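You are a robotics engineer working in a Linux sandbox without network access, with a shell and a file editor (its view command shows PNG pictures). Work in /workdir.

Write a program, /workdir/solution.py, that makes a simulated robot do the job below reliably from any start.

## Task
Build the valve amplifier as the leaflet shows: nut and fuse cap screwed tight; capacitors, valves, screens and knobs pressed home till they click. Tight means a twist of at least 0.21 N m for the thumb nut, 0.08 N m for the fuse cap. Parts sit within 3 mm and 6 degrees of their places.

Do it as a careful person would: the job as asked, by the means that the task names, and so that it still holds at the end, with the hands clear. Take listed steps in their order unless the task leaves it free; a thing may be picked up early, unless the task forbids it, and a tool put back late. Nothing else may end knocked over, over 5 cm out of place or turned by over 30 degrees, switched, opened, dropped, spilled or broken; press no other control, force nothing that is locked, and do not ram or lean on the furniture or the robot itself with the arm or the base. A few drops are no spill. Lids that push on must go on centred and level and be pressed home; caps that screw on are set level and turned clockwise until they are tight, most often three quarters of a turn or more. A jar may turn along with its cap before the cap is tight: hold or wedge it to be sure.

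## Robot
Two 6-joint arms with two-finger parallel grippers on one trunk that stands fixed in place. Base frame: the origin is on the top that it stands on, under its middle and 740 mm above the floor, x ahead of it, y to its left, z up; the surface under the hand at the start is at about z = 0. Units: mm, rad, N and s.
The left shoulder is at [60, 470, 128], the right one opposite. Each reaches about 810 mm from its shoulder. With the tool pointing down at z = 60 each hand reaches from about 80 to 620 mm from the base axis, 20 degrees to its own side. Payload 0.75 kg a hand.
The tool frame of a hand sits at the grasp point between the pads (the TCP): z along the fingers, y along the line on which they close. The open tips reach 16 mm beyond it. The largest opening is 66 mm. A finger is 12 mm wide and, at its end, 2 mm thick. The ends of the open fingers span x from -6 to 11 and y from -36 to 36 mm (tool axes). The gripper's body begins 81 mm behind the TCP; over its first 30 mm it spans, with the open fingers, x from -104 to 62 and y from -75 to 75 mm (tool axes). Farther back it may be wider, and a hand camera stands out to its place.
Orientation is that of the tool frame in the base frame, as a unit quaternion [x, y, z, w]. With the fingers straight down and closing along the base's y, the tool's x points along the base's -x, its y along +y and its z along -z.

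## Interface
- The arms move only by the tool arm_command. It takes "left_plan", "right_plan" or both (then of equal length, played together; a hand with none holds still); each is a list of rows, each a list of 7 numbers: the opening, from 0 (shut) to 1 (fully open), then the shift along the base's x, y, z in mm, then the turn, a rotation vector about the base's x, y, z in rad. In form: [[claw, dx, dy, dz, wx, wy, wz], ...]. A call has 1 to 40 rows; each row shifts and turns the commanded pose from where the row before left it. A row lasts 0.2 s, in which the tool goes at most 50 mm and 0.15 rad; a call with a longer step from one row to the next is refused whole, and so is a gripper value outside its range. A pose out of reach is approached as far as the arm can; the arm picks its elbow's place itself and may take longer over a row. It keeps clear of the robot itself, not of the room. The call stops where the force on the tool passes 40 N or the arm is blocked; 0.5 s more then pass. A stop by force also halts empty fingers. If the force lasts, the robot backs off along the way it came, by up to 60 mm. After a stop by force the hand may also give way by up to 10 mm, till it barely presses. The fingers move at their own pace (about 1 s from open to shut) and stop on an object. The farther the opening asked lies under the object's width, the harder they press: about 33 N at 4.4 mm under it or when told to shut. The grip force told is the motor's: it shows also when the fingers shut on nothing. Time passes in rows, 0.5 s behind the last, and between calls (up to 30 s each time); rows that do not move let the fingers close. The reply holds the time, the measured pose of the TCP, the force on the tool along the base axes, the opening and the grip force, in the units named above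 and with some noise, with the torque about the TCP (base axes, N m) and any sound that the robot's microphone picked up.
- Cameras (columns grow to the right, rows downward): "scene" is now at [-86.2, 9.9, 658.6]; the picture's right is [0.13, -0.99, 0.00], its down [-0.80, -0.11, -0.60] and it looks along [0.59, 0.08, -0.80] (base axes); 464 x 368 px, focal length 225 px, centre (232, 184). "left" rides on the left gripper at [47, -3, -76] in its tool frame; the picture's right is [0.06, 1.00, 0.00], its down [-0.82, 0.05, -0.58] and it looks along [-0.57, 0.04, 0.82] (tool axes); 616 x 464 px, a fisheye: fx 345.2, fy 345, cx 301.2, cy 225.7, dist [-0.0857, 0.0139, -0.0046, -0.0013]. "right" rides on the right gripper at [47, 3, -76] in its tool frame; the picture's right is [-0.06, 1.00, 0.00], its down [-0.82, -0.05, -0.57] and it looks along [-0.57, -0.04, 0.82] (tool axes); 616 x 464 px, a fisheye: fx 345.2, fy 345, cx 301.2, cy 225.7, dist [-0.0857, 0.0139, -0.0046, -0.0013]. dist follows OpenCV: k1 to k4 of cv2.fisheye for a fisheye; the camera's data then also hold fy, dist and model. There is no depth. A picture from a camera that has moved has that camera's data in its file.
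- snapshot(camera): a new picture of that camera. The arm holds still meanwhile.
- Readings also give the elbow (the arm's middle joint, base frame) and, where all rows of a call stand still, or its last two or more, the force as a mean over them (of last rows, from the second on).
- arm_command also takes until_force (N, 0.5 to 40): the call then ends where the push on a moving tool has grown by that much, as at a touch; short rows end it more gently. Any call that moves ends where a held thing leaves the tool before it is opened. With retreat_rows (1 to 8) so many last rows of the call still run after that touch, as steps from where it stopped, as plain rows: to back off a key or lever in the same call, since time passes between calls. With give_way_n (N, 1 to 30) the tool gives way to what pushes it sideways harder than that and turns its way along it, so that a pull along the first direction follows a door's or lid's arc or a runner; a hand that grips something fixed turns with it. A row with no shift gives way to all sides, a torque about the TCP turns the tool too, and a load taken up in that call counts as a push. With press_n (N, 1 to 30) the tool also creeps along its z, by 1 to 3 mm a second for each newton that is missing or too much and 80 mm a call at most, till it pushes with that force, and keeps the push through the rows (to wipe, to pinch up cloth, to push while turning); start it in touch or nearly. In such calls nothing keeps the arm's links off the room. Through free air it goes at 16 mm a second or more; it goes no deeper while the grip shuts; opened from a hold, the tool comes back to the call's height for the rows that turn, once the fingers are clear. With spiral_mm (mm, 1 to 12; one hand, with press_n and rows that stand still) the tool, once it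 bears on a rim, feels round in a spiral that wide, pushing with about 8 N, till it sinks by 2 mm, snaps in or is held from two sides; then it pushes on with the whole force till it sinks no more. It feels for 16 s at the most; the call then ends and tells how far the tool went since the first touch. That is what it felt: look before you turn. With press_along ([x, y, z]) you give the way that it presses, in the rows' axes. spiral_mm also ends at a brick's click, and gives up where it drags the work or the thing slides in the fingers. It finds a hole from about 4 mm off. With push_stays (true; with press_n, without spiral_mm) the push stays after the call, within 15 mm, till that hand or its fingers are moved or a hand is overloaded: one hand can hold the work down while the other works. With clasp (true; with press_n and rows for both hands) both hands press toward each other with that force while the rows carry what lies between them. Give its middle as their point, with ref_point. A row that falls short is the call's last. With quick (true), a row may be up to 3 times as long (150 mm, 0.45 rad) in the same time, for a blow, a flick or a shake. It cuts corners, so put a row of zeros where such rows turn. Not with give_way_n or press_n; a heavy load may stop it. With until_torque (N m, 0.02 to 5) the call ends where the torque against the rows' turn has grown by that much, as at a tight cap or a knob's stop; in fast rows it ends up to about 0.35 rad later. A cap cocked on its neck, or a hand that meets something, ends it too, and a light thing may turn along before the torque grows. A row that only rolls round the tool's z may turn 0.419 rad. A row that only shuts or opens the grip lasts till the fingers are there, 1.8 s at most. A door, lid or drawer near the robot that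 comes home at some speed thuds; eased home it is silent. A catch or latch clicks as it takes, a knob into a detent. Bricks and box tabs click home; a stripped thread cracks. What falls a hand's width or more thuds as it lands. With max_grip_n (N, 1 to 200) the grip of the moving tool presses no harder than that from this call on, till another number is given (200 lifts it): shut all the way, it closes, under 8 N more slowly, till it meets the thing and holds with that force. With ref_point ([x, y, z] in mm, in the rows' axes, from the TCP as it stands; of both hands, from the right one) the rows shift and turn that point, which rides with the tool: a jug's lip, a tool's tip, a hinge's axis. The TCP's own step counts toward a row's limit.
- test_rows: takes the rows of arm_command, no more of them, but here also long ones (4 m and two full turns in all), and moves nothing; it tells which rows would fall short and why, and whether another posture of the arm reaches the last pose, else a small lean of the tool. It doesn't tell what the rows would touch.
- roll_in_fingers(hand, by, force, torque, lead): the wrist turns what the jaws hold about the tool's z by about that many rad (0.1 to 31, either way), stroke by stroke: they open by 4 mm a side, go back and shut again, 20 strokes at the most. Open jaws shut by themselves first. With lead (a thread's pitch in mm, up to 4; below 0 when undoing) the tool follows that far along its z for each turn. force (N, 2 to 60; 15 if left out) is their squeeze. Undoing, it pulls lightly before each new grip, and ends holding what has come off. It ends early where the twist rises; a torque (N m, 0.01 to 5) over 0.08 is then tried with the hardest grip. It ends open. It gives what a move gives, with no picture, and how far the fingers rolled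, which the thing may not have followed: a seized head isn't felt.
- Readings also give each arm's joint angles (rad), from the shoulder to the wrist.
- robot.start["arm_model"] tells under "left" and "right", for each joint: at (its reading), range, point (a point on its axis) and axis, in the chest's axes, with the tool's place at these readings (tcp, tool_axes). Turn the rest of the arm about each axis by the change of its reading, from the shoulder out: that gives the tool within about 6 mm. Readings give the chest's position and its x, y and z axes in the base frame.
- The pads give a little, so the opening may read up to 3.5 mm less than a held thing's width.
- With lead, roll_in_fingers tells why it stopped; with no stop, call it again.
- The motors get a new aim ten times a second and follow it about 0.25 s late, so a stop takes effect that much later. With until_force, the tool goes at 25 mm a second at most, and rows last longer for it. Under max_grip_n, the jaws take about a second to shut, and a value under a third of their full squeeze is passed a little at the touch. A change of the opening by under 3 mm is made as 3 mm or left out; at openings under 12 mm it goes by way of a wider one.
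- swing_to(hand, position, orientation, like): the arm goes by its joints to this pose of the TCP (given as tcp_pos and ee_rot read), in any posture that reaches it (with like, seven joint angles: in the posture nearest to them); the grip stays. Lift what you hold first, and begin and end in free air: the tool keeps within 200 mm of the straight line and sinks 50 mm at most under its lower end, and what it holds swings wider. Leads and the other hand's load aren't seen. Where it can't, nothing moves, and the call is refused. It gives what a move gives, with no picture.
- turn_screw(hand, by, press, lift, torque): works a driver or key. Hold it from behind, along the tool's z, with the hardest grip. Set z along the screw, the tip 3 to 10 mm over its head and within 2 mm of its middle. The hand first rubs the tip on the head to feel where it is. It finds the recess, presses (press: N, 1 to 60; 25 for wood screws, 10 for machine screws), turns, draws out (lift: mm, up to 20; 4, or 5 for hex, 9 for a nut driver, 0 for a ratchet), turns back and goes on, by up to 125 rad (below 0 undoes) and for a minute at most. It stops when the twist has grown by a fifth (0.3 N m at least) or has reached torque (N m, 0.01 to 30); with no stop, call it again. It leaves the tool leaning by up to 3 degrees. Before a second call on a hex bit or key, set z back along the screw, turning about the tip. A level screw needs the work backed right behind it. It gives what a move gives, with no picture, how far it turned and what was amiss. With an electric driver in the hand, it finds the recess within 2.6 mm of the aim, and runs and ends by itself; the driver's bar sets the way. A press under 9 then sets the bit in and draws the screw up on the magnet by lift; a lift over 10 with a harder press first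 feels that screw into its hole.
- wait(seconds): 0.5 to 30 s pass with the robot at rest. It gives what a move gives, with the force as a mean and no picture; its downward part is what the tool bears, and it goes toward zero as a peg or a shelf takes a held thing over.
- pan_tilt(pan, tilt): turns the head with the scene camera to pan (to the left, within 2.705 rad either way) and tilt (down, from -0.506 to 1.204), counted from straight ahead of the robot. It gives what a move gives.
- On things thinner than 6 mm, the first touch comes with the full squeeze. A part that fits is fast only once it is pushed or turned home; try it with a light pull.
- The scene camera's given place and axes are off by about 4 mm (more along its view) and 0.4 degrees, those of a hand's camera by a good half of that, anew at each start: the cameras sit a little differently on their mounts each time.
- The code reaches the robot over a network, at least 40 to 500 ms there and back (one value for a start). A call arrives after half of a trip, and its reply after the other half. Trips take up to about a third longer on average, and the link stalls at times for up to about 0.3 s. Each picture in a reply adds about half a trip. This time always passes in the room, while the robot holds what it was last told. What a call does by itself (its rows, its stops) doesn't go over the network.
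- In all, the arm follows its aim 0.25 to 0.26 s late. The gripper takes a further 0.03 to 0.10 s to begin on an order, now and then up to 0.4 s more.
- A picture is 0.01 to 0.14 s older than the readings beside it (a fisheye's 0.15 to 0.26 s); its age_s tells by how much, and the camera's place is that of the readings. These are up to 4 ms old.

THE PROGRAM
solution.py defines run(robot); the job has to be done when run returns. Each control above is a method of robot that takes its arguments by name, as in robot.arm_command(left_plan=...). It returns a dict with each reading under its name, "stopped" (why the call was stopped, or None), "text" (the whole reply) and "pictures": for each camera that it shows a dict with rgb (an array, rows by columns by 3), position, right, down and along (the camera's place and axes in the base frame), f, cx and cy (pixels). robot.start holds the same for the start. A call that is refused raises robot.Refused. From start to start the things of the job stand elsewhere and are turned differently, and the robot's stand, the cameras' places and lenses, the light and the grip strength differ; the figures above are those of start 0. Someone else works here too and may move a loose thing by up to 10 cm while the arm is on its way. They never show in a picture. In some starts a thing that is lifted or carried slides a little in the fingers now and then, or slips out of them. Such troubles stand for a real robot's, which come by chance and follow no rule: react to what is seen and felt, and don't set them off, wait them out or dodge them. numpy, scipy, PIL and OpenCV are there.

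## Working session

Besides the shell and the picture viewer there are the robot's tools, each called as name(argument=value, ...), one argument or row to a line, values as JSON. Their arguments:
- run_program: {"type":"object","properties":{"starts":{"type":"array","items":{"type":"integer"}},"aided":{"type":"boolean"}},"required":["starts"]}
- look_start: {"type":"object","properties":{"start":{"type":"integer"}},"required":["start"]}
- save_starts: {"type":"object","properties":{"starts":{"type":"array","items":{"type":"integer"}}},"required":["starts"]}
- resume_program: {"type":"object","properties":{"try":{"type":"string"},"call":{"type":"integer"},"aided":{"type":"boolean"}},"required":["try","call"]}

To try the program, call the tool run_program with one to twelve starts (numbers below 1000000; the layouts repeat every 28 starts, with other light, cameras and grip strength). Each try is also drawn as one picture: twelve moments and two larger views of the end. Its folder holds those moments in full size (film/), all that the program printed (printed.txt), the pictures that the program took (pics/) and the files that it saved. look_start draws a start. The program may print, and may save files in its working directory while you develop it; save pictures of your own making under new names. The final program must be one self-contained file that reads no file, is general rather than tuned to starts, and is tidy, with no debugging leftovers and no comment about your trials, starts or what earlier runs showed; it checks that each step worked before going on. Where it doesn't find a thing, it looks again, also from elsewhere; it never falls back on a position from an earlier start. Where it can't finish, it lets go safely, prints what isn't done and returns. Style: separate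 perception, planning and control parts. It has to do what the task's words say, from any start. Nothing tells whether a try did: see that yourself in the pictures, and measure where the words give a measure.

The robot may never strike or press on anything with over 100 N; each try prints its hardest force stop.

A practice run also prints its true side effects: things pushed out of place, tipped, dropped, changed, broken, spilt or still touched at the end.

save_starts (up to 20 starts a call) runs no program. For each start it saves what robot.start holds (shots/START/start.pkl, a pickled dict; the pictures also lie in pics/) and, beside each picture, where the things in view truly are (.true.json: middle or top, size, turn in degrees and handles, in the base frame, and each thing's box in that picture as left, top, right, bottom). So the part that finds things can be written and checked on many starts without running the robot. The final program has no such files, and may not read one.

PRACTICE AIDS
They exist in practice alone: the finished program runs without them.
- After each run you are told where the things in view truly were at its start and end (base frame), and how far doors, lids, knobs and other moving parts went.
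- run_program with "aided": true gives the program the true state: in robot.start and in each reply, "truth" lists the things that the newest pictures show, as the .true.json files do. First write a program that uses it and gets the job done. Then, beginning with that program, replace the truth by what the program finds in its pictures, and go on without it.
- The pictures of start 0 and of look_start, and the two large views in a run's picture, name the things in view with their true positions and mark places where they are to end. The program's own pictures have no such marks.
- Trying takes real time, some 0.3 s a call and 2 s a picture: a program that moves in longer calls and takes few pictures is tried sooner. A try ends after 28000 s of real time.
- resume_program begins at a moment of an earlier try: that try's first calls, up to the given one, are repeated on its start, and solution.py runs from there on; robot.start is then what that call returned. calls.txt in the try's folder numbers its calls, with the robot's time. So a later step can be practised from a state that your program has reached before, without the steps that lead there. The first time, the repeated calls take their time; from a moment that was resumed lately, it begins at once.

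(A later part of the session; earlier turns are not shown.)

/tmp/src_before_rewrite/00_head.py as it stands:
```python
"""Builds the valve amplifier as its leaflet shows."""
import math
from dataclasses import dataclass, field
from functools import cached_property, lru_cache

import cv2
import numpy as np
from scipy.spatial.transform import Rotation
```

```bash
cd /workdir/dev && ls src && wc -l src/* && cat src/40_hand.py
```

```text
00_head.py
05_kit.py
06_parts.py
10_geometry.py
20_pictures.py
22_chassis.py
24_table.py
26_parts.py
27_edges.py
30_room.py
32_moves.py
40_hand.py
50_scout.py
60_handling.py
70_build.py
     9 src/00_head.py
    22 src/05_kit.py
   169 src/06_parts.py
   146 src/10_geometry.py
   194 src/20_pictures.py
   228 src/22_chassis.py
    25 src/24_table.py
   271 src/26_parts.py
    77 src/27_edges.py
   234 src/30_room.py
   188 src/32_moves.py
   239 src/40_hand.py
   173 src/50_scout.py
   291 src/60_handling.py
    88 src/70_build.py
  2354 total


# =====================================================================================================
# Control: one hand
# =====================================================================================================

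class Trouble(Exception):
    """Something has not worked out."""


class Hand:
    """Moves one arm in calibrated coordinates and keeps its latest readings."""

    ROW_SHIFT, ROW_TURN, ROW_SWING, ROW_ROLL = 45.0, 0.14, 0.13, 0.4
    PLAY = np.radians([0.18, 0.55, 0.45, 0.18, 0.22, 0.18])
    STIFFNESS = np.array([43.0, 265.0, 227.0, 78.0, 37.0, 10.4]) * 1000    # N mm per rad

    def __init__(self, rig, side):
        self.rig, self.side = rig, side
        self.model = rig.calibration
        self.arm = self.model.arms[side]
        self.take_readings(rig.robot.start)
        self.aim, self.strain, self.sag = self.read_pose, np.zeros(6), np.zeros(6)
        self.claw, self.load, self.balance = 1.0, NO_BALLS, 1.0

    def take_readings(self, reply):
        side = self.side
        rough = np.array(reply[side + "_joint angles"], float)[[0, 1, 3, 4, 5, 6]]
        self.joints = self.arm.refine(rough, np.array(reply[side + "_tcp_pos"], float))
        self.read_pose = self.arm.forward(self.joints)
        self.force = np.array(reply[side + "_ft_force"], float)
        self.gap = float(reply[side + "_finger_gap"])

    @property
    def tool(self):
        """The true pose of the tool."""
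        return self.model.tool(self.side, self.joints)

    @property
    def posture(self):
        return self.model.true_joints(self.side, self.joints)

    @property
    def parking(self):
        return pose(hand_turn(math.pi), self.arm.shoulder + [220, 0, 130])

    def as_read(self, tool):
        """What the readings would tell with the tool truly at this pose."""
        joints = self.arm.solve(tool)
        if np.isnan(joints).any():
            return tool @ inverse(self.tool) @ self.read_pose
        return self.arm.forward(self.model.read_joints(self.side, joints))

    def rows_through(self, poses, pace=1.0):
        """Rows that start gently and lead from the first of these commanded poses through the others."""
        steps = np.array([step_between(a, b) for a, b in zip(poses, poses[1:])])
        swings = np.nan_to_num(np.abs(np.diff(self.arm.solve(np.array(poses))[:, 1:3], axis=0))).max(1)
        lengths = np.max([np.linalg.norm(steps[:, :3], axis=1) / self.ROW_SHIFT,
                          np.linalg.norm(steps[:, 3:], axis=1) / self.ROW_TURN, swings / self.ROW_SWING], 0) + 1e-9
        ends = np.cumsum(lengths)
        marks = np.cumsum(np.minimum(0.35 * np.arange(1, ends[-1] / pace + 4), pace))
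        marks = marks[:np.searchsorted(marks, ends[-1]) + 1]
        rows, here = [], poses[0]
        for mark in marks * ends[-1] / marks[-1]:
            i = min(np.searchsorted(ends, mark), len(steps) - 1)
            there = nudged(poses[i], steps[i] * (1 - (ends[i] - mark) / lengths[i]))
            rows.append(np.r_[self.claw, step_between(here, there)])
            here = there
        return rows

    def roll_rows(self, angle, step=ROW_ROLL):
        """Rows that turn the tool about its own axis, clockwise as seen from behind."""
        count = math.ceil(abs(angle) / step + 1e-9)
        return [np.r_[self.claw, 0, 0, 0, self.aim[:3, 2] * angle / count]] * count

    def still(self, count):
        return [np.r_[self.claw, np.zeros(6)]] * count

    def send(self, rows, **options):
        """Plays the rows; tells why they were stopped, if they were."""
        while rows:
            now, rows = rows[:40], rows[40:]
            reply = self.rig.call("arm_command", **{self.side + "_plan": [row.tolist() for row in now]}, **options)
            aims = [self.aim]
            for row in now:
                aims.append(nudged(aims[-1], row[1:]))
            for change in np.nan_to_num(np.diff(self.arm.solve(np.array(aims)), axis=0)):
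                self.strain = np.clip(self.strain + change, -self.PLAY, self.PLAY)
            self.aim = aims[-1]
            if "row's line" in reply["text"]:
                way = unit(step_between(aims[0], aims[-1])[:3])
                self.aim = shifted(self.aim, way * (step_between(self.aim, self.read_pose)[:3] @ way))
                break
            if reply["stopped"] or "out of reach" in reply["text"] or "press_n" in options:
                self.aim, self.strain = self.read_pose, np.zeros(6)
                break
        if "left the tool" in reply["text"]:
            raise Trouble("the part has slipped out of the fingers")
        return reply["stopped"]

    def move(self, tool):
        self.send(self.rows_through([self.aim, self.as_read(tool)]))

    def go(self, goal, speed=60.0, rest=2, push=0.0, **options):
        """Goes straight to a goal, first taking up the play of the joints that turn back.

        The joints are soft: with a push, in N straight down, the command leads by just what they give under it.
        """
        wanted, pace = self.as_read(goal), speed / 5 / self.ROW_SHIFT
        joints = self.arm.solve(wanted)
        if np.isnan(joints + self.arm.solve(self.aim)).any():
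            return self.send(self.rows_through([self.aim, wanted], pace) + self.still(rest), **options)
        _, points, axes = self.arm.chain(self.posture)
        give = np.cross(axes, goal[:3, 3] - points) @ (-UP * push) / self.STIFFNESS
        change = joints + give - self.joints
        play = (np.sign(change) * self.PLAY - self.strain) * np.minimum(np.abs(change) / self.PLAY, 1)
        taut = self.arm.forward(self.arm.solve(self.aim) + play)
        end = self.arm.forward(joints + give + self.sag + self.strain + play)
        return self.send(self.rows_through([self.aim, taut]) + self.rows_through([taut, end], pace) + self.still(rest), **options)

    def correct(self, goal, speed=60.0, rest=2, **options):
        """Goes to a goal from rest in free air, allowing for how far the arm now hangs off its command."""
        self.sag = np.nan_to_num(self.arm.solve(self.aim) - self.joints - self.strain)
        return self.go(goal, speed, rest, **options)

    def settle(self, goal, sideways, upwards):
        """Corrects in free air until the tool is within so many mm of the goal, or comes no nearer."""
        for _ in range(5):
            miss = step_between(self.tool, goal)
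            if np.hypot(*miss[:2]) < sideways and abs(miss[2]) < upwards and np.linalg.norm(miss[3:]) < 0.02:
                break
            self.correct(shifted(goal, -UP * miss[2] * (abs(miss[2]) < upwards)))
        note('   settled', _, step_between(self.tool, goal)[:3], np.degrees(step_between(self.tool, goal)[3:]))
        if np.linalg.norm(step_between(self.tool, goal)[:3]) > upwards + sideways + 3:
            raise Trouble(f"the {self.side} hand does not get where it is to be")

    def rise(self, height, speed=90.0):
        """Goes straight up, as far as the arm reaches."""
        heights = [h for h in np.arange(height, 10, -5) if self.arm.ease(shifted(self.tool, UP * h)) > -0.1]
        self.go(shifted(self.tool, UP * max(heights, default=10)), speed, 0)

    def touch_down(self, depth):
        """Lowers the tool slowly, by at most so many mm, till it meets something."""
        self.send(self.rows_through([self.aim, shifted(self.aim, -UP * depth)], 3 / self.ROW_SHIFT), until_force=7.0)

    def feel(self):
        """Feels round in a spiral for the hole that the held part is to go into."""
        down = self.read_pose[:3, :3] @ self.tool[:3, :3].T @ -UP
        self.send(self.still(5), press_n=9, press_along=down.tolist(), spiral_mm=4)

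    def roll_to(self, spin):
        """The roll that takes the last joint to this angle."""
        return self.arm.sign * (self.posture[5] - spin)

    def twist(self, angle, step, torque):
        """Rolls clockwise by at most this angle; tells whether it has met this torque."""
        return "torque grew" in (self.send(self.roll_rows(angle, step), until_torque=torque) or "")

    def open_to(self, gap):
        self.claw = min(gap / MAX_GAP, 1.0)
        self.send(self.still(2))

    def shut(self, force=200):
        self.claw = 0.0
        self.send(self.still(3), max_grip_n=force)

    def travel(self, goal, *then, rest=0):
        """Goes to a posture on a clear path and straight on through further tool poses; if stopped, more warily."""
        balls = hand_balls(max(self.gap, self.claw * MAX_GAP), self.load)
        for margin, pace in ((22, 1.0), (45, 0.6), (70, 0.4)):
            path = transit(self.rig.room, self.arm, self.posture, goal, balls, margin)
            poses = [self.arm.forward(self.model.read_joints(self.side, q)) for q in path] + [self.as_read(tool) for tool in then]
            stopped = self.send(self.rows_through([self.aim] + poses, pace) + self.still(rest))
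            if not stopped and np.linalg.norm(self.aim[:3, 3] - poses[-1][:3, 3]) < 15:
                return
            note('TRAVEL STOP', margin)
            self.rise(25, 50.0)
        raise Trouble(f"the {self.side} arm finds no free way")

    def come_over(self, tool, height):
        """Travels to a tool pose by way of one above it."""
        heights = [h for h in np.linspace(height, 0, 5) if self.arm.ease(shifted(tool, UP * h)) > -0.1]
        goal = self.arm.solve(shifted(tool, UP * max(heights, default=0)))
        if np.isnan(goal).any():
            raise Trouble(f"the {self.side} arm does not reach that far")
        self.travel(goal, tool, rest=2)

    def park(self):
        if np.linalg.norm(self.tool[:3, 3] - self.parking[:3, 3]) > 40:
            self.travel(self.arm.solve(self.parking))

    def look(self):
        picture = Picture(self.rig.call("snapshot", camera=self.side)["pictures"][self.side], self.balance)
        picture.taken = self.side, self.joints, self.gap
        self.rig.place(picture)
        return picture


class Rig:
    """The robot: its calibration, its hands, its head and its ear."""

    def __init__(self, robot):
        self.robot = robot
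        self.calibration = Calibration()
        self.room, self.latched = None, False
        self.hands = {side: Hand(self, side) for side in SIDES}

    def call(self, control, **arguments):
        try:
            reply = getattr(self.robot, control)(**arguments)
        except self.robot.Refused as refusal:
            raise Trouble(f"the robot refuses: {refusal}") from refusal
        for side, hand in self.hands.items():
            if side + "_tcp_pos" in reply:
                hand.take_readings(reply)
        sounds = str(reply.get("heard"))
        latest = max(("snap", "click", "pop"), key=sounds.rfind)
        if latest in sounds:
            self.latched = latest != "pop"
        return reply

    def use(self, side):
        """That hand, with the other one out of its way."""
        for other, hand in self.hands.items():
            if other != side:
                hand.park()
        return self.hands[side]

    def place(self, picture):
        """Gives a hand camera's picture its pose by the present calibration."""
        side, joints, gap = picture.taken
        tool = self.calibration.tool(side, joints)
        picture.place = tool @ self.calibration.mount(side)
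        picture.block_fingers(tool, gap)

    def overview(self):
        data = self.call("snapshot", camera="scene")["pictures"]["scene"]
        table = np.stack(np.meshgrid(np.arange(100, 420, 8.0), np.arange(-420, 420, 8.0), [0]), -1).reshape(-1, 3)
        return Picture(data, white_balance(Picture(data), table))
```

```bash
cd /workdir/dev && cat src/60_handling.py
```

```text
# =====================================================================================================
# Control: handling one part
# =====================================================================================================

class Carry:
    """One hand's work on one part: it takes the part and leaves it at a stop on the table."""

    def __init__(self, scout, source, move):
        self.scout, self.room, self.rig = scout, scout.room, scout.rig
        self.source, self.move, self.kind = source, move, move.grip.kind
        self.hand = self.rig.use(move.side)
        self.held, self.in_seat = None, False

    @property
    def part(self):
        return Part.at(self.kind, self.hand.tool @ self.held)

    @property
    def gripped(self):
        return -4.5 < self.hand.gap - self.move.grip.width < 2.5

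    def check_grip(self):
        note('gap', self.hand.gap, 'of', self.move.grip.width)
        if not self.gripped:
            raise Trouble(f"the {self.kind.name} is not in the fingers")

    def reach_down(self):
        """Lowers the open fingers on either side of the part."""
        hand, stance = self.hand, self.move.take.tool
        above = shifted(stance, UP * (self.source.top + 9 - lowest_tip(stance)))
        hand.claw = self.move.take.opening / MAX_GAP
        hand.come_over(above, 20)
        for _ in range(2):
            hand.settle(above, 1.8, 4)
            met = hand.correct(shifted(stance, UP * 6), until_force=20) or hand.correct(stance, 30)
            miss = step_between(hand.tool, stance)
            note('at', bool(met), miss[:3], hand.force)
            if not met and (np.hypot(*miss[:2]) > 1.8 or miss[2] < -1.5):
                met = hand.correct(stance, 30)
                note('at', bool(met), step_between(hand.tool, stance)[:3], hand.force)
            if not met:
                return
            hand.go(above)
        raise Trouble(f"the fingers do not get down beside the {self.kind.name}")

    def take(self):
        hand = self.hand
        self.reach_down()
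        hand.shut(VARIANT('fuse grip', (20, 200)) if self.kind is FUSE else 200)
        self.check_grip()
        self.room.parts.remove(self.source)
        held = inverse(hand.tool) @ payload(self.source).frame
        self.held = nudged(held, np.r_[0, -held[1, 3], 0, turn_between(held[:3, 2], unit(held[:3, 2] * [1, 0, 1]))])
        note('taken', held[:3, 3], held[:3, 2] * 57.3, held=self.held, kind=self.kind.name)
        hand.load = self.move.grip.load
        if self.source.kind is FUSE_STAND:
            self.room.parts.append(Part(EMPTY_STAND, self.source.foot, UP))
            hand.rise(22, 20.0)
        hand.rise(45)
        self.check_grip()

    def let_go(self, opening):
        height = 45 if self.held is None else self.part.top + 28 - lowest_tip(self.hand.tool)
        self.hand.load, self.held = NO_BALLS, None
        self.hand.open_to(opening)
        self.hand.rise(height)

    def set_down(self, stop, stance):
        hand = self.hand
        goal = aligned(stance.tool, self.held, payload(stop).foot, stop.axis)
        hand.come_over(shifted(goal, UP * 25), 20)
        self.check_grip()
        hand.settle(shifted(goal, UP * 14), 1 if self.kind is FUSE else 4, 4)
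        for _ in range(3):
            hand.touch_down(hand.tool[2, 3] - goal[2, 3] + 22)
            note('touch', 'z off', hand.tool[2, 3] - goal[2, 3], hand.force)
            if hand.tool[2, 3] - goal[2, 3] < 4.5:
                break
        self.check_grip()
        self.room.parts.append(Part(stop.kind, np.r_[self.part.foot[:2], stop.foot[2]], stop.axis, way_round=1.0))
        self.let_go(stance.opening)

    def deliver(self):
        self.set_down(self.move.stop, self.move.leave)

    def back_out(self):
        """After a trouble: puts back what is still in the fingers, gets the hand clear and looks for what was lost."""
        if self.held is not None and self.gripped and not self.in_seat:
            with suppress(Trouble):
                self.hand.rise(30)
                self.set_down(self.source, self.move.take)
                return
        lost, place = self.held is not None and not self.in_seat, self.hand.tool[:3, 3]
        self.let_go(self.move.leave.opening if self.in_seat else self.move.take.opening)
        if lost:
            self.scout.search(self.kind, place, Scout.NEAR)


class Fitting(Carry):
    """A carry that ends with the part made fast in its seat."""

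    PECKS = ((0, 0), (0, 0), (0.9, 0.5), (-0.9, 0.5), (0, -1.0))
    TIP_MIDDLE = np.array([3.5, 0.0, TIP])

    def __init__(self, scout, source, move, seat):
        super().__init__(scout, source, move)
        self.seat, self.chassis, self.aside = seat, self.room.calibration.chassis, np.zeros(2)

    @property
    def offset(self):
        """How far the part's foot is beside its seat, in the chassis's axes, and its height."""
        return carry(inverse(self.seat.frame(self.chassis, 0)), self.part.foot)

    def goal(self, height, aside=(0, 0)):
        """The tool pose that puts the part's foot at this height over its seat."""
        frame = self.seat.frame(self.chassis, height)
        return aligned(self.move.leave.tool, self.held, carry(frame, [*(self.aside + aside), 0]), frame[:3, 2])

    def look(self):
        """Sees in one picture how the part sits in the fingers and where the chassis is; tells whether it was made out."""
        picture = self.hand.look()
        self.held = fit_held(picture, self.hand.tool, self.kind, self.held)
        chassis = self.scout.chassis_seen(picture, self.part, 16)
        if chassis is not None:
            self.chassis = chassis
        return chassis is not None

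    def hover(self):
        self.hand.come_over(self.goal(self.seat.clear + 34), 10)
        self.hand.correct(self.goal(self.seat.clear + 16), rest=3)
        self.check_grip()
        return self.look()

    def has_sunk(self):
        """Whether the part has gone into its seat; where the arm's feel leaves a doubt, a picture decides."""
        depth = self.seat.entry - self.offset[2]
        note('peck', self.offset - UP * self.seat.entry, 57.3 * (self.part.axis @ self.chassis[:3, :3])[:2], self.hand.force, self.hand.gap)
        self.check_grip()
        if depth > 1.5 and (depth < 5.5 or self.hand.force[2] > 10):
            self.look()
            note('seen', self.offset - UP * self.seat.entry)
        return self.seat.entry - self.offset[2] > 2.3

    def enter(self):
        """Tries to get the part into its seat, by light pecks and then by feeling round; tells whether it went in."""
        hand, seat = self.hand, self.seat
        if seat.clear > seat.entry:
            hand.settle(self.goal(seat.clear + 6), 1.2, 3)
            hand.correct(self.goal(seat.entry + 9), 40, until_force=20)
            note('over', self.offset - UP * seat.entry, hand.force)
            if self.offset[2] > seat.entry + 15:
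                return False
        for aside in self.PECKS:
            hand.settle(self.goal(seat.entry + 4, aside), 0.7, 2)
            hand.correct(self.goal(seat.entry - 7, aside), 12)
            if self.has_sunk():
                return True
            hand.go(self.goal(seat.entry + 8))
        hand.settle(self.goal(seat.entry + 4), 0.7, 2)
        note('SPIRAL')
        hand.feel()
        return self.has_sunk()

    def deliver(self):
        self.rig.latched = False
        for _ in range(2):
            if not self.hover():
                self.scout.find_chassis_again(self.hand, self.kind, self.held)
                self.chassis = self.room.calibration.chassis
                self.hover()
            if self.enter():
                break
            self.hand.go(self.goal(self.seat.clear + 25))
        else:
            raise Trouble(f"the {self.kind.name} does not go into its place")
        self.in_seat, self.aside = True, self.offset[:2]
        {SLIDE: self.slide_home, PRESS: self.press_home, SCREW: self.screw_tight}[self.seat.way]()
        self.hand.send(self.hand.still(2))  # note
        note('picture', self.hand.look() and 'after')
        self.room.filled.append(self.seat)

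    def slide_home(self):
        for push in (0, 6):
            self.hand.go(self.goal(self.seat.home - 2), 25, push=push)
            note('down', self.offset - UP * self.seat.home, self.hand.force, self.hand.gap)
            if self.offset[2] < self.seat.home + 5:
                return self.let_go(self.move.leave.opening)
        raise Trouble(f"the {self.kind.name} does not go all the way down")

    def push(self, place, forces):
        """Pushes straight down at a tool pose, harder and harder, till the part snaps in; then eases off."""
        def level():
            return shifted(place, UP * (self.hand.tool[2, 3] - place[2, 3]))

        for force in forces:
            if self.rig.latched:
                break
            self.hand.go(level(), 25, 3, force)
            note('push', force, step_between(place, self.hand.tool)[:3], self.hand.force, self.hand.gap)
        self.hand.go(level())

    def press_home(self):
        """Presses with the part in the fingers as hard as they hold it, then if need be with their tips on its top."""
        hand, seat = self.hand, self.seat
        home = self.goal(seat.home)
        hand.go(shifted(home, -2 * UP), 25)
        note('down', self.offset - UP * seat.home, hand.force, hand.gap)
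        self.push(home, range(8, 27 if self.kind.upright else 15 if self.kind is SCREEN else 21, 6))
        self.let_go(self.move.leave.opening)
        if not self.rig.latched:
            note('ON TOP')
            top = carry(seat.frame(self.chassis, seat.home + self.kind.height), [*self.aside, 0])
            on_top = pose(home[:3, :3], top - home[:3, :3] @ self.TIP_MIDDLE)
            hand.open_to(max(self.kind.radius, 12))
            hand.settle(shifted(on_top, 12 * UP), 1, 3)
            hand.correct(shifted(on_top, -2 * UP), 15)
            note('down', step_between(on_top, hand.tool)[:3], hand.force, hand.gap)
            self.push(on_top, (14, 20, 26, 31, 36))
            hand.rise(30)
        if not self.rig.latched:
            raise Trouble(f"the {self.kind.name} does not click home")

    def resists(self, end):
        """Whether the part stands up to its torque, tried in slow turns."""
        reached = 0.0
        for torque in self.seat.trials:
            before = self.hand.posture[5]  # note
            if self.hand.roll_to(end) < 0.05 or not self.hand.twist(0.22, 0.02, torque):
                note('slow', torque, 'passed')
                break
            note('slow', torque, 'by %.3f' % abs(self.hand.posture[5] - before), self.hand.force, self.offset, self.hand.gap)
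            reached = torque
        return reached > self.seat.torque

    def stroke(self, end, step):
        """Bears on the part and turns it till the last joint is near this angle; tells whether it got tight before."""
        hand = self.hand
        hand.go(shifted(hand.tool, -UP), push=5)
        for _ in range(4):
            met = hand.roll_to(end) > 0.3 and hand.twist(hand.roll_to(end) - 0.25, step, 0.1)
            note('rolled', met, hand.force, self.offset, hand.gap)
            if not (met and self.gripped):
                break
            if self.resists(end):
                return self.gripped
        return False

    def regrip(self, start, height):
        """Opens, rolls the wrist back and grips the part anew, centred on where the camera sees it; tells whether it is there."""
        hand, grip = self.hand, self.move.grip
        frame = self.seat.frame(self.chassis, height)
        frame[:2, 3] = self.part.foot[:2]
        hand.claw = (grip.width + 12) / MAX_GAP
        hand.send(hand.still(2) + hand.roll_rows(hand.roll_to(start)) + hand.still(3))
        picture = hand.look()
        chassis = self.scout.chassis_seen(picture, Part.at(self.kind, frame), 16)
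        if chassis is not None:
            self.chassis, frame = chassis, self.seat.frame(chassis, height)
        guess = frame  # note
        frame, sharpness = fit_edges(picture, self.kind, frame, np.diag([1.2, 1.2, 0.5, 0, 0, 0])[:3], frame[:3, 3])
        note('centre', sharpness, frame[:3, 3] - guess[:3, 3], 'from hand', frame[:3, 3] - self.part.foot)
        hand.settle(aligned(hand.tool, inverse(grip.tool), frame[:3, 3], frame[:3, 2]), 0.6, 2)
        hand.shut()
        self.held = inverse(hand.tool) @ frame
        note('regrip', hand.gap, self.held[:3, 3])
        return self.gripped

    def screw_tight(self):
        hand, seat = self.hand, self.seat
        start, end = free_roll(self.room, hand.arm, hand.tool)
        needed, turned = 2 * math.pi * (seat.entry - LEAD_IN - seat.home) / PITCH, 0.0
        note('roll range', float(start), float(end))
        for _ in range(30):
            before, tight = hand.posture[5], False
            with suppress(Trouble):
                tight = self.stroke(end, 0.3 if turned + hand.roll_to(end) < 0.8 * needed else 0.12)
            turned += abs(hand.posture[5] - before)
            note('turned', float(turned), tight)
            if tight and (turned > 0.7 * needed or self.offset[2] < seat.home + 1.2):
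                note('TIGHT', float(turned))
                hand.go(hand.tool)
                return self.let_go(self.move.leave.opening)
            if turned > 2 * needed:
                break
            height = seat.home + max(needed - turned, 0) * PITCH / (2 * math.pi)
            if not (self.regrip(start, height) or self.regrip(start, height)):
                self.in_seat = False
                raise Trouble(f"the {self.kind.name} has come off its thread")
        raise Trouble(f"the {self.kind.name} does not get tight")
```

```bash
cd /workdir/dev && cat src/00_head.py src/05_kit.py src/06_parts.py src/70_build.py
```

```text
"""Builds the valve amplifier as its leaflet shows."""
import math
from contextlib import suppress
from dataclasses import dataclass
from functools import cached_property, lru_cache

import cv2
import numpy as np
from scipy.spatial.transform import Rotation


# =====================================================================================================
# The kit and the hands (mm). The chassis frame has x from V1 to V6, y towards the back, z up from the table.
# =====================================================================================================

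DECK = 40.0
DECK_HALF = (160.0, 100.0)
RIM_TOP = 49.0
BOLT, BOLT_TOP, PAD_RADIUS = (-108.0, 60.0), 92.0, 30.5
FUSE_HOLDER, HOLDER_TOP = (117.5, 62.0), 58.0
VALVE_RINGS = {"V1": (-134.0, -6.0, 12.0, 14.9), "V2": (-80.0, -6.0, 9.4, 12.0), "V3": (-28.0, -6.0, 9.4, 12.0),
               "V4": (24.0, -6.0, 9.4, 12.0), "V5": (79.0, -6.0, 13.9, 16.9), "V6": (135.0, -6.0, 13.9, 16.9)}
CLIP_RINGS = {"C1": (-20.0, 62.0, 16.5), "C2": (45.0, 62.0, 16.5)}
DIALS, DIAL_RADIUS, SHAFT_TOP = {"GAIN": (-70.0, -66.0), "TONE": (0.0, -66.0), "LEVEL": (70.0, -66.0)}, 17.0, 52.0
LEAFLET_SIZE, LEAFLET_LEAN = (420.0, 300.0), math.radians(30)

SIDES = ("left", "right")
MAX_GAP = 66.0
TIP, TIP_EDGES, PAD = 16.0, np.array([-6.0, 11.0]), np.array([3.0, 0.0, 9.5])
CAMERA_MOUNTS = {"left": ((-28.10, -26.45, 83.60), (47.0, -2.8, -75.75)),
                 "right": ((-26.88, -28.53, 90.17), (47.0, 2.8, -75.75))}

(PLAIN, WARM, WOOD, BLUE, GREEN, GREENISH, RED, REDDISH, ORANGE, YELLOW, BRASS, BAND, GREY, DARK, SHADE, LIT, SMOKY, SILVER,
 MIRROR, METAL, GLASS) = range(21)
STANDING, LYING, UPSIDE_DOWN = "standing", "lying", "upside down"


@dataclass(frozen=True)
class Kind:
    """A kind of part: a body of revolution that is built of cylinders (from, to, radius, look), foot first.

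    Its sharp edges are the outlines of its walls (from, to, radius), of its rims (height, radius) and of a valve's dome.
    """

    name: str
    height: float
    radius: float
    key: int
    usually: str
    pieces: tuple
    walls: tuple = ()
    rims: tuple = ()
    upright: tuple = ()

    def guise(self, standing):
        """The look that it is first spotted by, and its pieces; a standing valve shows mainly its silvered dome."""
        return (SILVER, self.upright) if standing and self.upright else (self.key, self.pieces)


def valve(name, height, radius, colour, base, plate):
    dome = height - 0.5 * radius
    return Kind(name, height, radius, colour, LYING,
                ((0, 16, base, colour), (2, 5, base + 0.05, BAND if colour == SMOKY else PLAIN), (16, height - 9, plate, SMOKY),
                 (height - 9, height - 3, plate, PLAIN), (18, height - 2, radius, GLASS)),
                ((0, 16, base), (14 + 0.7 * radius, height - radius, radius), (height - 9.5, height - 6, 0.8 * radius)),
                ((-0.5, 0.97 * base), (14 + 0.7 * radius, radius), (height - 9, 0.85 * radius)),
                ((0, 5, base, PLAIN), (5, 16, base, {GREEN: GREENISH, RED: REDDISH, SMOKY: SHADE}[colour]), (16, dome - 4, radius, PLAIN),
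                 (dome - 1, dome + 1, 0.83 * radius, SILVER)))


def knob(name, colour):
    return Kind(name, 19.5, 11.6, colour, STANDING, ((0, 14.5, 11.6, SHADE), (14.5, 19.5, 11.5, colour), (19, 19.6, 2.5, LIT)),
                ((0, 19.5, 11.5),), ((1.5, 11.4), (13.9, 11.5), (19.7, 10.4)))


TRANSFORMER = Kind("ring transformer", 30, 29, ORANGE, STANDING,
                   ((0, 30, 28.4, ORANGE), (10, 20, 29, PLAIN), (-0.1, 30.1, 3.1, SHADE)),
                   ((4, 26, 28.4), (0, 30, 20)), ((29.5, 3.4), (11.2, 29), (19.5, 28.5), (28.5, 27.5)))
DISC = Kind("clamp disc", 11, 24, GREY, STANDING, ((0, 3, 24, METAL), (3, 11, 10.8, METAL), (-0.1, 11.1, 3.1, SHADE)),
            ((0, 3, 24), (3, 11, 10.6)), ((2.5, 23.9), (11, 10.6), (10.6, 3.4)))
NUT = Kind("thumb nut", 14, 14, YELLOW, STANDING, ((0, 14, 13.8, BRASS), (-0.1, 14.1, 2.8, SHADE)),
           ((0, 14, 13.8),), ((3.8, 13.5), (14.7, 13.3), (14.7, 3.2)))
FUSE = Kind("fuse", 32, 3.2, GREY, STANDING, ((0, 32, 3.15, METAL), (6, 26, 3.2, GREY)),
            ((0, 32, 3.15),), ((1, 3.15), (7, 3.15), (26, 3.15), (32.5, 3.15)))
FUSE_CAP = Kind("fuse cap", 27, 11, SMOKY, STANDING, ((0, 27, 11, DARK), (26, 27.1, 7.3, GREY)),
                ((0, 27, 11),), ((1.5, 11), (27, 10.3), (27, 7.1)))
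CAPACITOR = Kind("capacitor", 46, 15, BLUE, LYING, ((0, 45.6, 15, BLUE), (45, 46, 12, METAL)),
                 ((0, 46, 15),), ((0.5, 15), (46, 14), (46.3, 11.7)))
SCREEN = Kind("valve screen", 52, 14.5, GREY, LYING, ((0, 52, 14.5, METAL), (-0.1, 1, 12.5, DARK), (51, 52.1, 4.5, DARK)),
              ((0, 52, 14.5),), ((1, 14.5), (0, 12.5), (52, 14.5), (52, 5.4)))
GREEN_VALVE = valve("green valve", 46, 10, GREEN, 9.0, 6.0)
RED_VALVE = valve("red valve", 62, 13, RED, 11.4, 7.5)
BLACK_VALVE = valve("black valve", 80, 15.5, SMOKY, 13.4, 9.5)
RED_KNOB, BLUE_KNOB, YELLOW_KNOB = knob("red knob", RED), knob("blue knob", BLUE), knob("yellow knob", YELLOW)
FUSE_STAND = Kind("fuse stand", 36, 15, GREY, STANDING,
                  ((0, 14.9, 15, PLAIN), (14, 15, 14, MIRROR), (15, 35.5, 3.2, PLAIN), (35.5, 36, 3.15, GREY)),
                  ((0, 15, 15), (15, 36, 3.15)), ((0, 15), (15, 15), (30, 3.15), (36, 3.15)))
STAND_TOP, FUSE_IN_STAND = 15.0, 4.0
EMPTY_STAND = Kind("empty fuse stand", STAND_TOP, 15, PLAIN, STANDING, ())
TUBES = (CAPACITOR, SCREEN)
KIT = {TRANSFORMER: 1, DISC: 1, NUT: 1, FUSE_STAND: 1, FUSE_CAP: 1, CAPACITOR: 2, GREEN_VALVE: 3, SCREEN: 3,
       RED_VALVE: 1, BLACK_VALVE: 2, RED_KNOB: 1, BLUE_KNOB: 1, YELLOW_KNOB: 1}


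@dataclass(eq=False)
class Part:
    """A part's pose, with how well it fits the pictures, how much of it they show and how sure its way round is."""

    kind: Kind
    foot: np.ndarray
    axis: np.ndarray
    fit: float = 0.0
    view: float = 0.0
    way_round: float = 0.0

    @classmethod
    def at(cls, kind, frame):
        return cls(kind, frame[:3, 3], frame[:3, 2])

    @property
    def middle(self):
        return self.foot + self.axis * self.kind.height / 2

    @property
    def state(self):
        return STANDING if self.axis[2] > 0.7 else UPSIDE_DOWN if self.axis[2] < -0.7 else LYING

    @property
    def heading(self):
        return math.atan2(self.axis[1], self.axis[0])

    @property
    def level(self):
        """The height of what it rests on."""
        return self.middle[2] - (self.kind.radius if self.state == LYING else self.kind.height / 2)

    @property
    def top(self):
        return 2 * self.middle[2] - self.level

    @property
    def core(self):
        """Points along its axis that lie a radius or more from its ends."""
        return self.middle + np.linspace(-1, 1, 5)[:, None] * self.axis * max(self.kind.height / 2 - self.kind.radius, 0)

    @property
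    def frame(self):
        """A frame at its foot with z along its axis; if it lies, x points straight down."""
        first, second = square_to(self.axis)
        return pose(np.column_stack([second, -first, self.axis]), self.foot)

    def reversed(self):
        return Part(self.kind, self.foot + self.axis * self.kind.height, -self.axis, self.fit, self.view, -self.way_round)

    def cylinders(self):
        """Rows of middle, axis, radius and half height."""
        kind = self.kind
        pieces = kind.pieces if kind in (DISC, FUSE_STAND) else [(0, kind.height, kind.radius, PLAIN)]
        return [(*(self.foot + self.axis * (low + high) / 2), *self.axis, radius, (high - low) / 2) for low, high, radius, _ in pieces]


SLIDE, PRESS, SCREW = "slide", "press", "screw"
LEAD_IN, PITCH = 4.5, 1.0


@dataclass(frozen=True)
class Seat:
    """A step of the leaflet: a part's place on the chassis, and the heights of its foot on the way there.

    Above `clear` it is free to move sideways, at `entry` it meets the narrow fit, and at `home` it is to stay.
    What is screwed on is tight at `torque`, and is tried with each of the `trials` (N m).
    """

    name: str
    kind: Kind
    at: tuple
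    clear: float
    entry: float
    home: float
    way: str
    torque: float = 0.0
    trials: tuple = ()

    def frame(self, chassis, height):
        return shifted(chassis, chassis[:3, :3] @ [*self.at[:2], height])


STEPS = (
    Seat("transformer", TRANSFORMER, BOLT, BOLT_TOP, BOLT_TOP, DECK, SLIDE),
    Seat("clamp disc", DISC, BOLT, BOLT_TOP, BOLT_TOP, DECK + 30, SLIDE),
    Seat("thumb nut", NUT, BOLT, BOLT_TOP, BOLT_TOP, DECK + 41, SCREW, 0.21, (0.15, 0.22, 0.27, 0.33)),
    Seat("fuse", FUSE, FUSE_HOLDER, HOLDER_TOP, HOLDER_TOP, DECK, SLIDE),
    Seat("fuse cap", FUSE_CAP, FUSE_HOLDER, DECK + 32, HOLDER_TOP, DECK + 10, SCREW, 0.08, (0.1, 0.16)),
    *(Seat(name, CAPACITOR, CLIP_RINGS[name], RIM_TOP, RIM_TOP, DECK, PRESS) for name in ("C1", "C2")),
    *(Seat(name, GREEN_VALVE, VALVE_RINGS[name], RIM_TOP, RIM_TOP, DECK, PRESS) for name in ("V2", "V3", "V4")),
    *(Seat("screen " + name, SCREEN, VALVE_RINGS[name], DECK + 46, RIM_TOP, DECK, PRESS) for name in ("V2", "V3", "V4")),
    Seat("V1", RED_VALVE, VALVE_RINGS["V1"], RIM_TOP, RIM_TOP, DECK, PRESS),
    *(Seat(name, BLACK_VALVE, VALVE_RINGS[name], RIM_TOP, RIM_TOP, DECK, PRESS) for name in ("V5", "V6")),
    *(Seat(name, kind, DIALS[name], SHAFT_TOP, SHAFT_TOP, DECK + 1, PRESS)
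      for name, kind in (("GAIN", RED_KNOB), ("TONE", BLUE_KNOB), ("LEVEL", YELLOW_KNOB))))


# =====================================================================================================
# The job
# =====================================================================================================

class Builder:
    """Works through the leaflet's steps, in their order."""

    MOST_CARRIES, MOST_TROUBLES = 14, 6

    def __init__(self, robot):
        self.rig = Rig(robot)
        self.scout = Scout(self.rig)

    def choose(self, seat, near, shunned):
        """The nearest part for a seat that a hand gets at, with its next carry."""
        room = self.rig.room
        if not room.loose(seat.kind):
            self.scout.search(seat.kind, near, Scout.EVERYWHERE)
        loose = sorted(room.loose(seat.kind), key=lambda part: np.linalg.norm(part.middle - near))
        for part in loose:
            move = MovePlanner(room, part, seat, shunned).plan()
            if move:
                return part, move
        room.parts = [part for part in room.parts if part not in loose]
        raise Trouble(f"no {seat.kind.name} is to be seen where a hand gets at it")

    def confirm(self, part, move, seat, shunned):
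        """The part as seen from close by with the hand that is to take it, and the carry planned anew for that."""
        for _ in range(3):
            side, part = move.side, self.scout.inspect(part, move)
            move = MovePlanner(self.rig.room, part, seat, shunned, side).plan()
            if move is None:
                raise Trouble(f"no hand gets at the {seat.kind.name}")
            if move.side == side:
                break
        return part, move

    def do(self, seat):
        """Brings a part to a seat and makes it fast there; after a trouble it starts over, with another grip."""
        near, shunned, troubles = seat.frame(self.rig.calibration.chassis, 0)[:3, 3], [], []
        for _ in range(self.MOST_CARRIES):
            move = job = None
            try:
                part, move = self.choose(seat, near, shunned)
                near = part.middle
                part, move = self.confirm(part, move, seat, shunned)
                note('plan', move.side, move.grip.slant, float(move.cost), move.take.opening - move.grip.width, part.middle, part.axis, '->', move.stop and (move.stop.middle, move.stop.state))
                job = Carry(self.scout, part, move) if move.stop else Fitting(self.scout, part, move, seat)
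                job.take()
                job.deliver()
                if not move.stop:
                    return
                near = move.stop.middle
            except Trouble as trouble:
                note('TROUBLE', trouble)
                note('picture', job and job.hand.look() and 'trouble')
                troubles.append(trouble)
                if move and (job or part in self.rig.room.parts):
                    shunned.append((move.side, move.grip.slant))
                if job:
                    job.back_out()
                if len(troubles) == self.MOST_TROUBLES or (job and job.in_seat):
                    raise
        raise Trouble(f"the {seat.kind.name} does not get to its place")

    def build(self):
        undone = list(STEPS)
        try:
            self.scout.survey()
            note('stock', len(self.rig.room.parts))
            while undone:
                note('=====', undone[0].name)
                self.do(undone[0])
                undone.pop(0)
            print("The amplifier is built.")
        except Trouble as trouble:
            note('GIVEN UP', trouble)
            print(f"Stopped, since {trouble}. Not done: {', '.join(seat.name for seat in undone)}.")
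        for hand in self.rig.hands.values():
            with suppress(Trouble):
                if self.rig.room:
                    hand.park()


def run(robot):
    Builder(robot).build()
```

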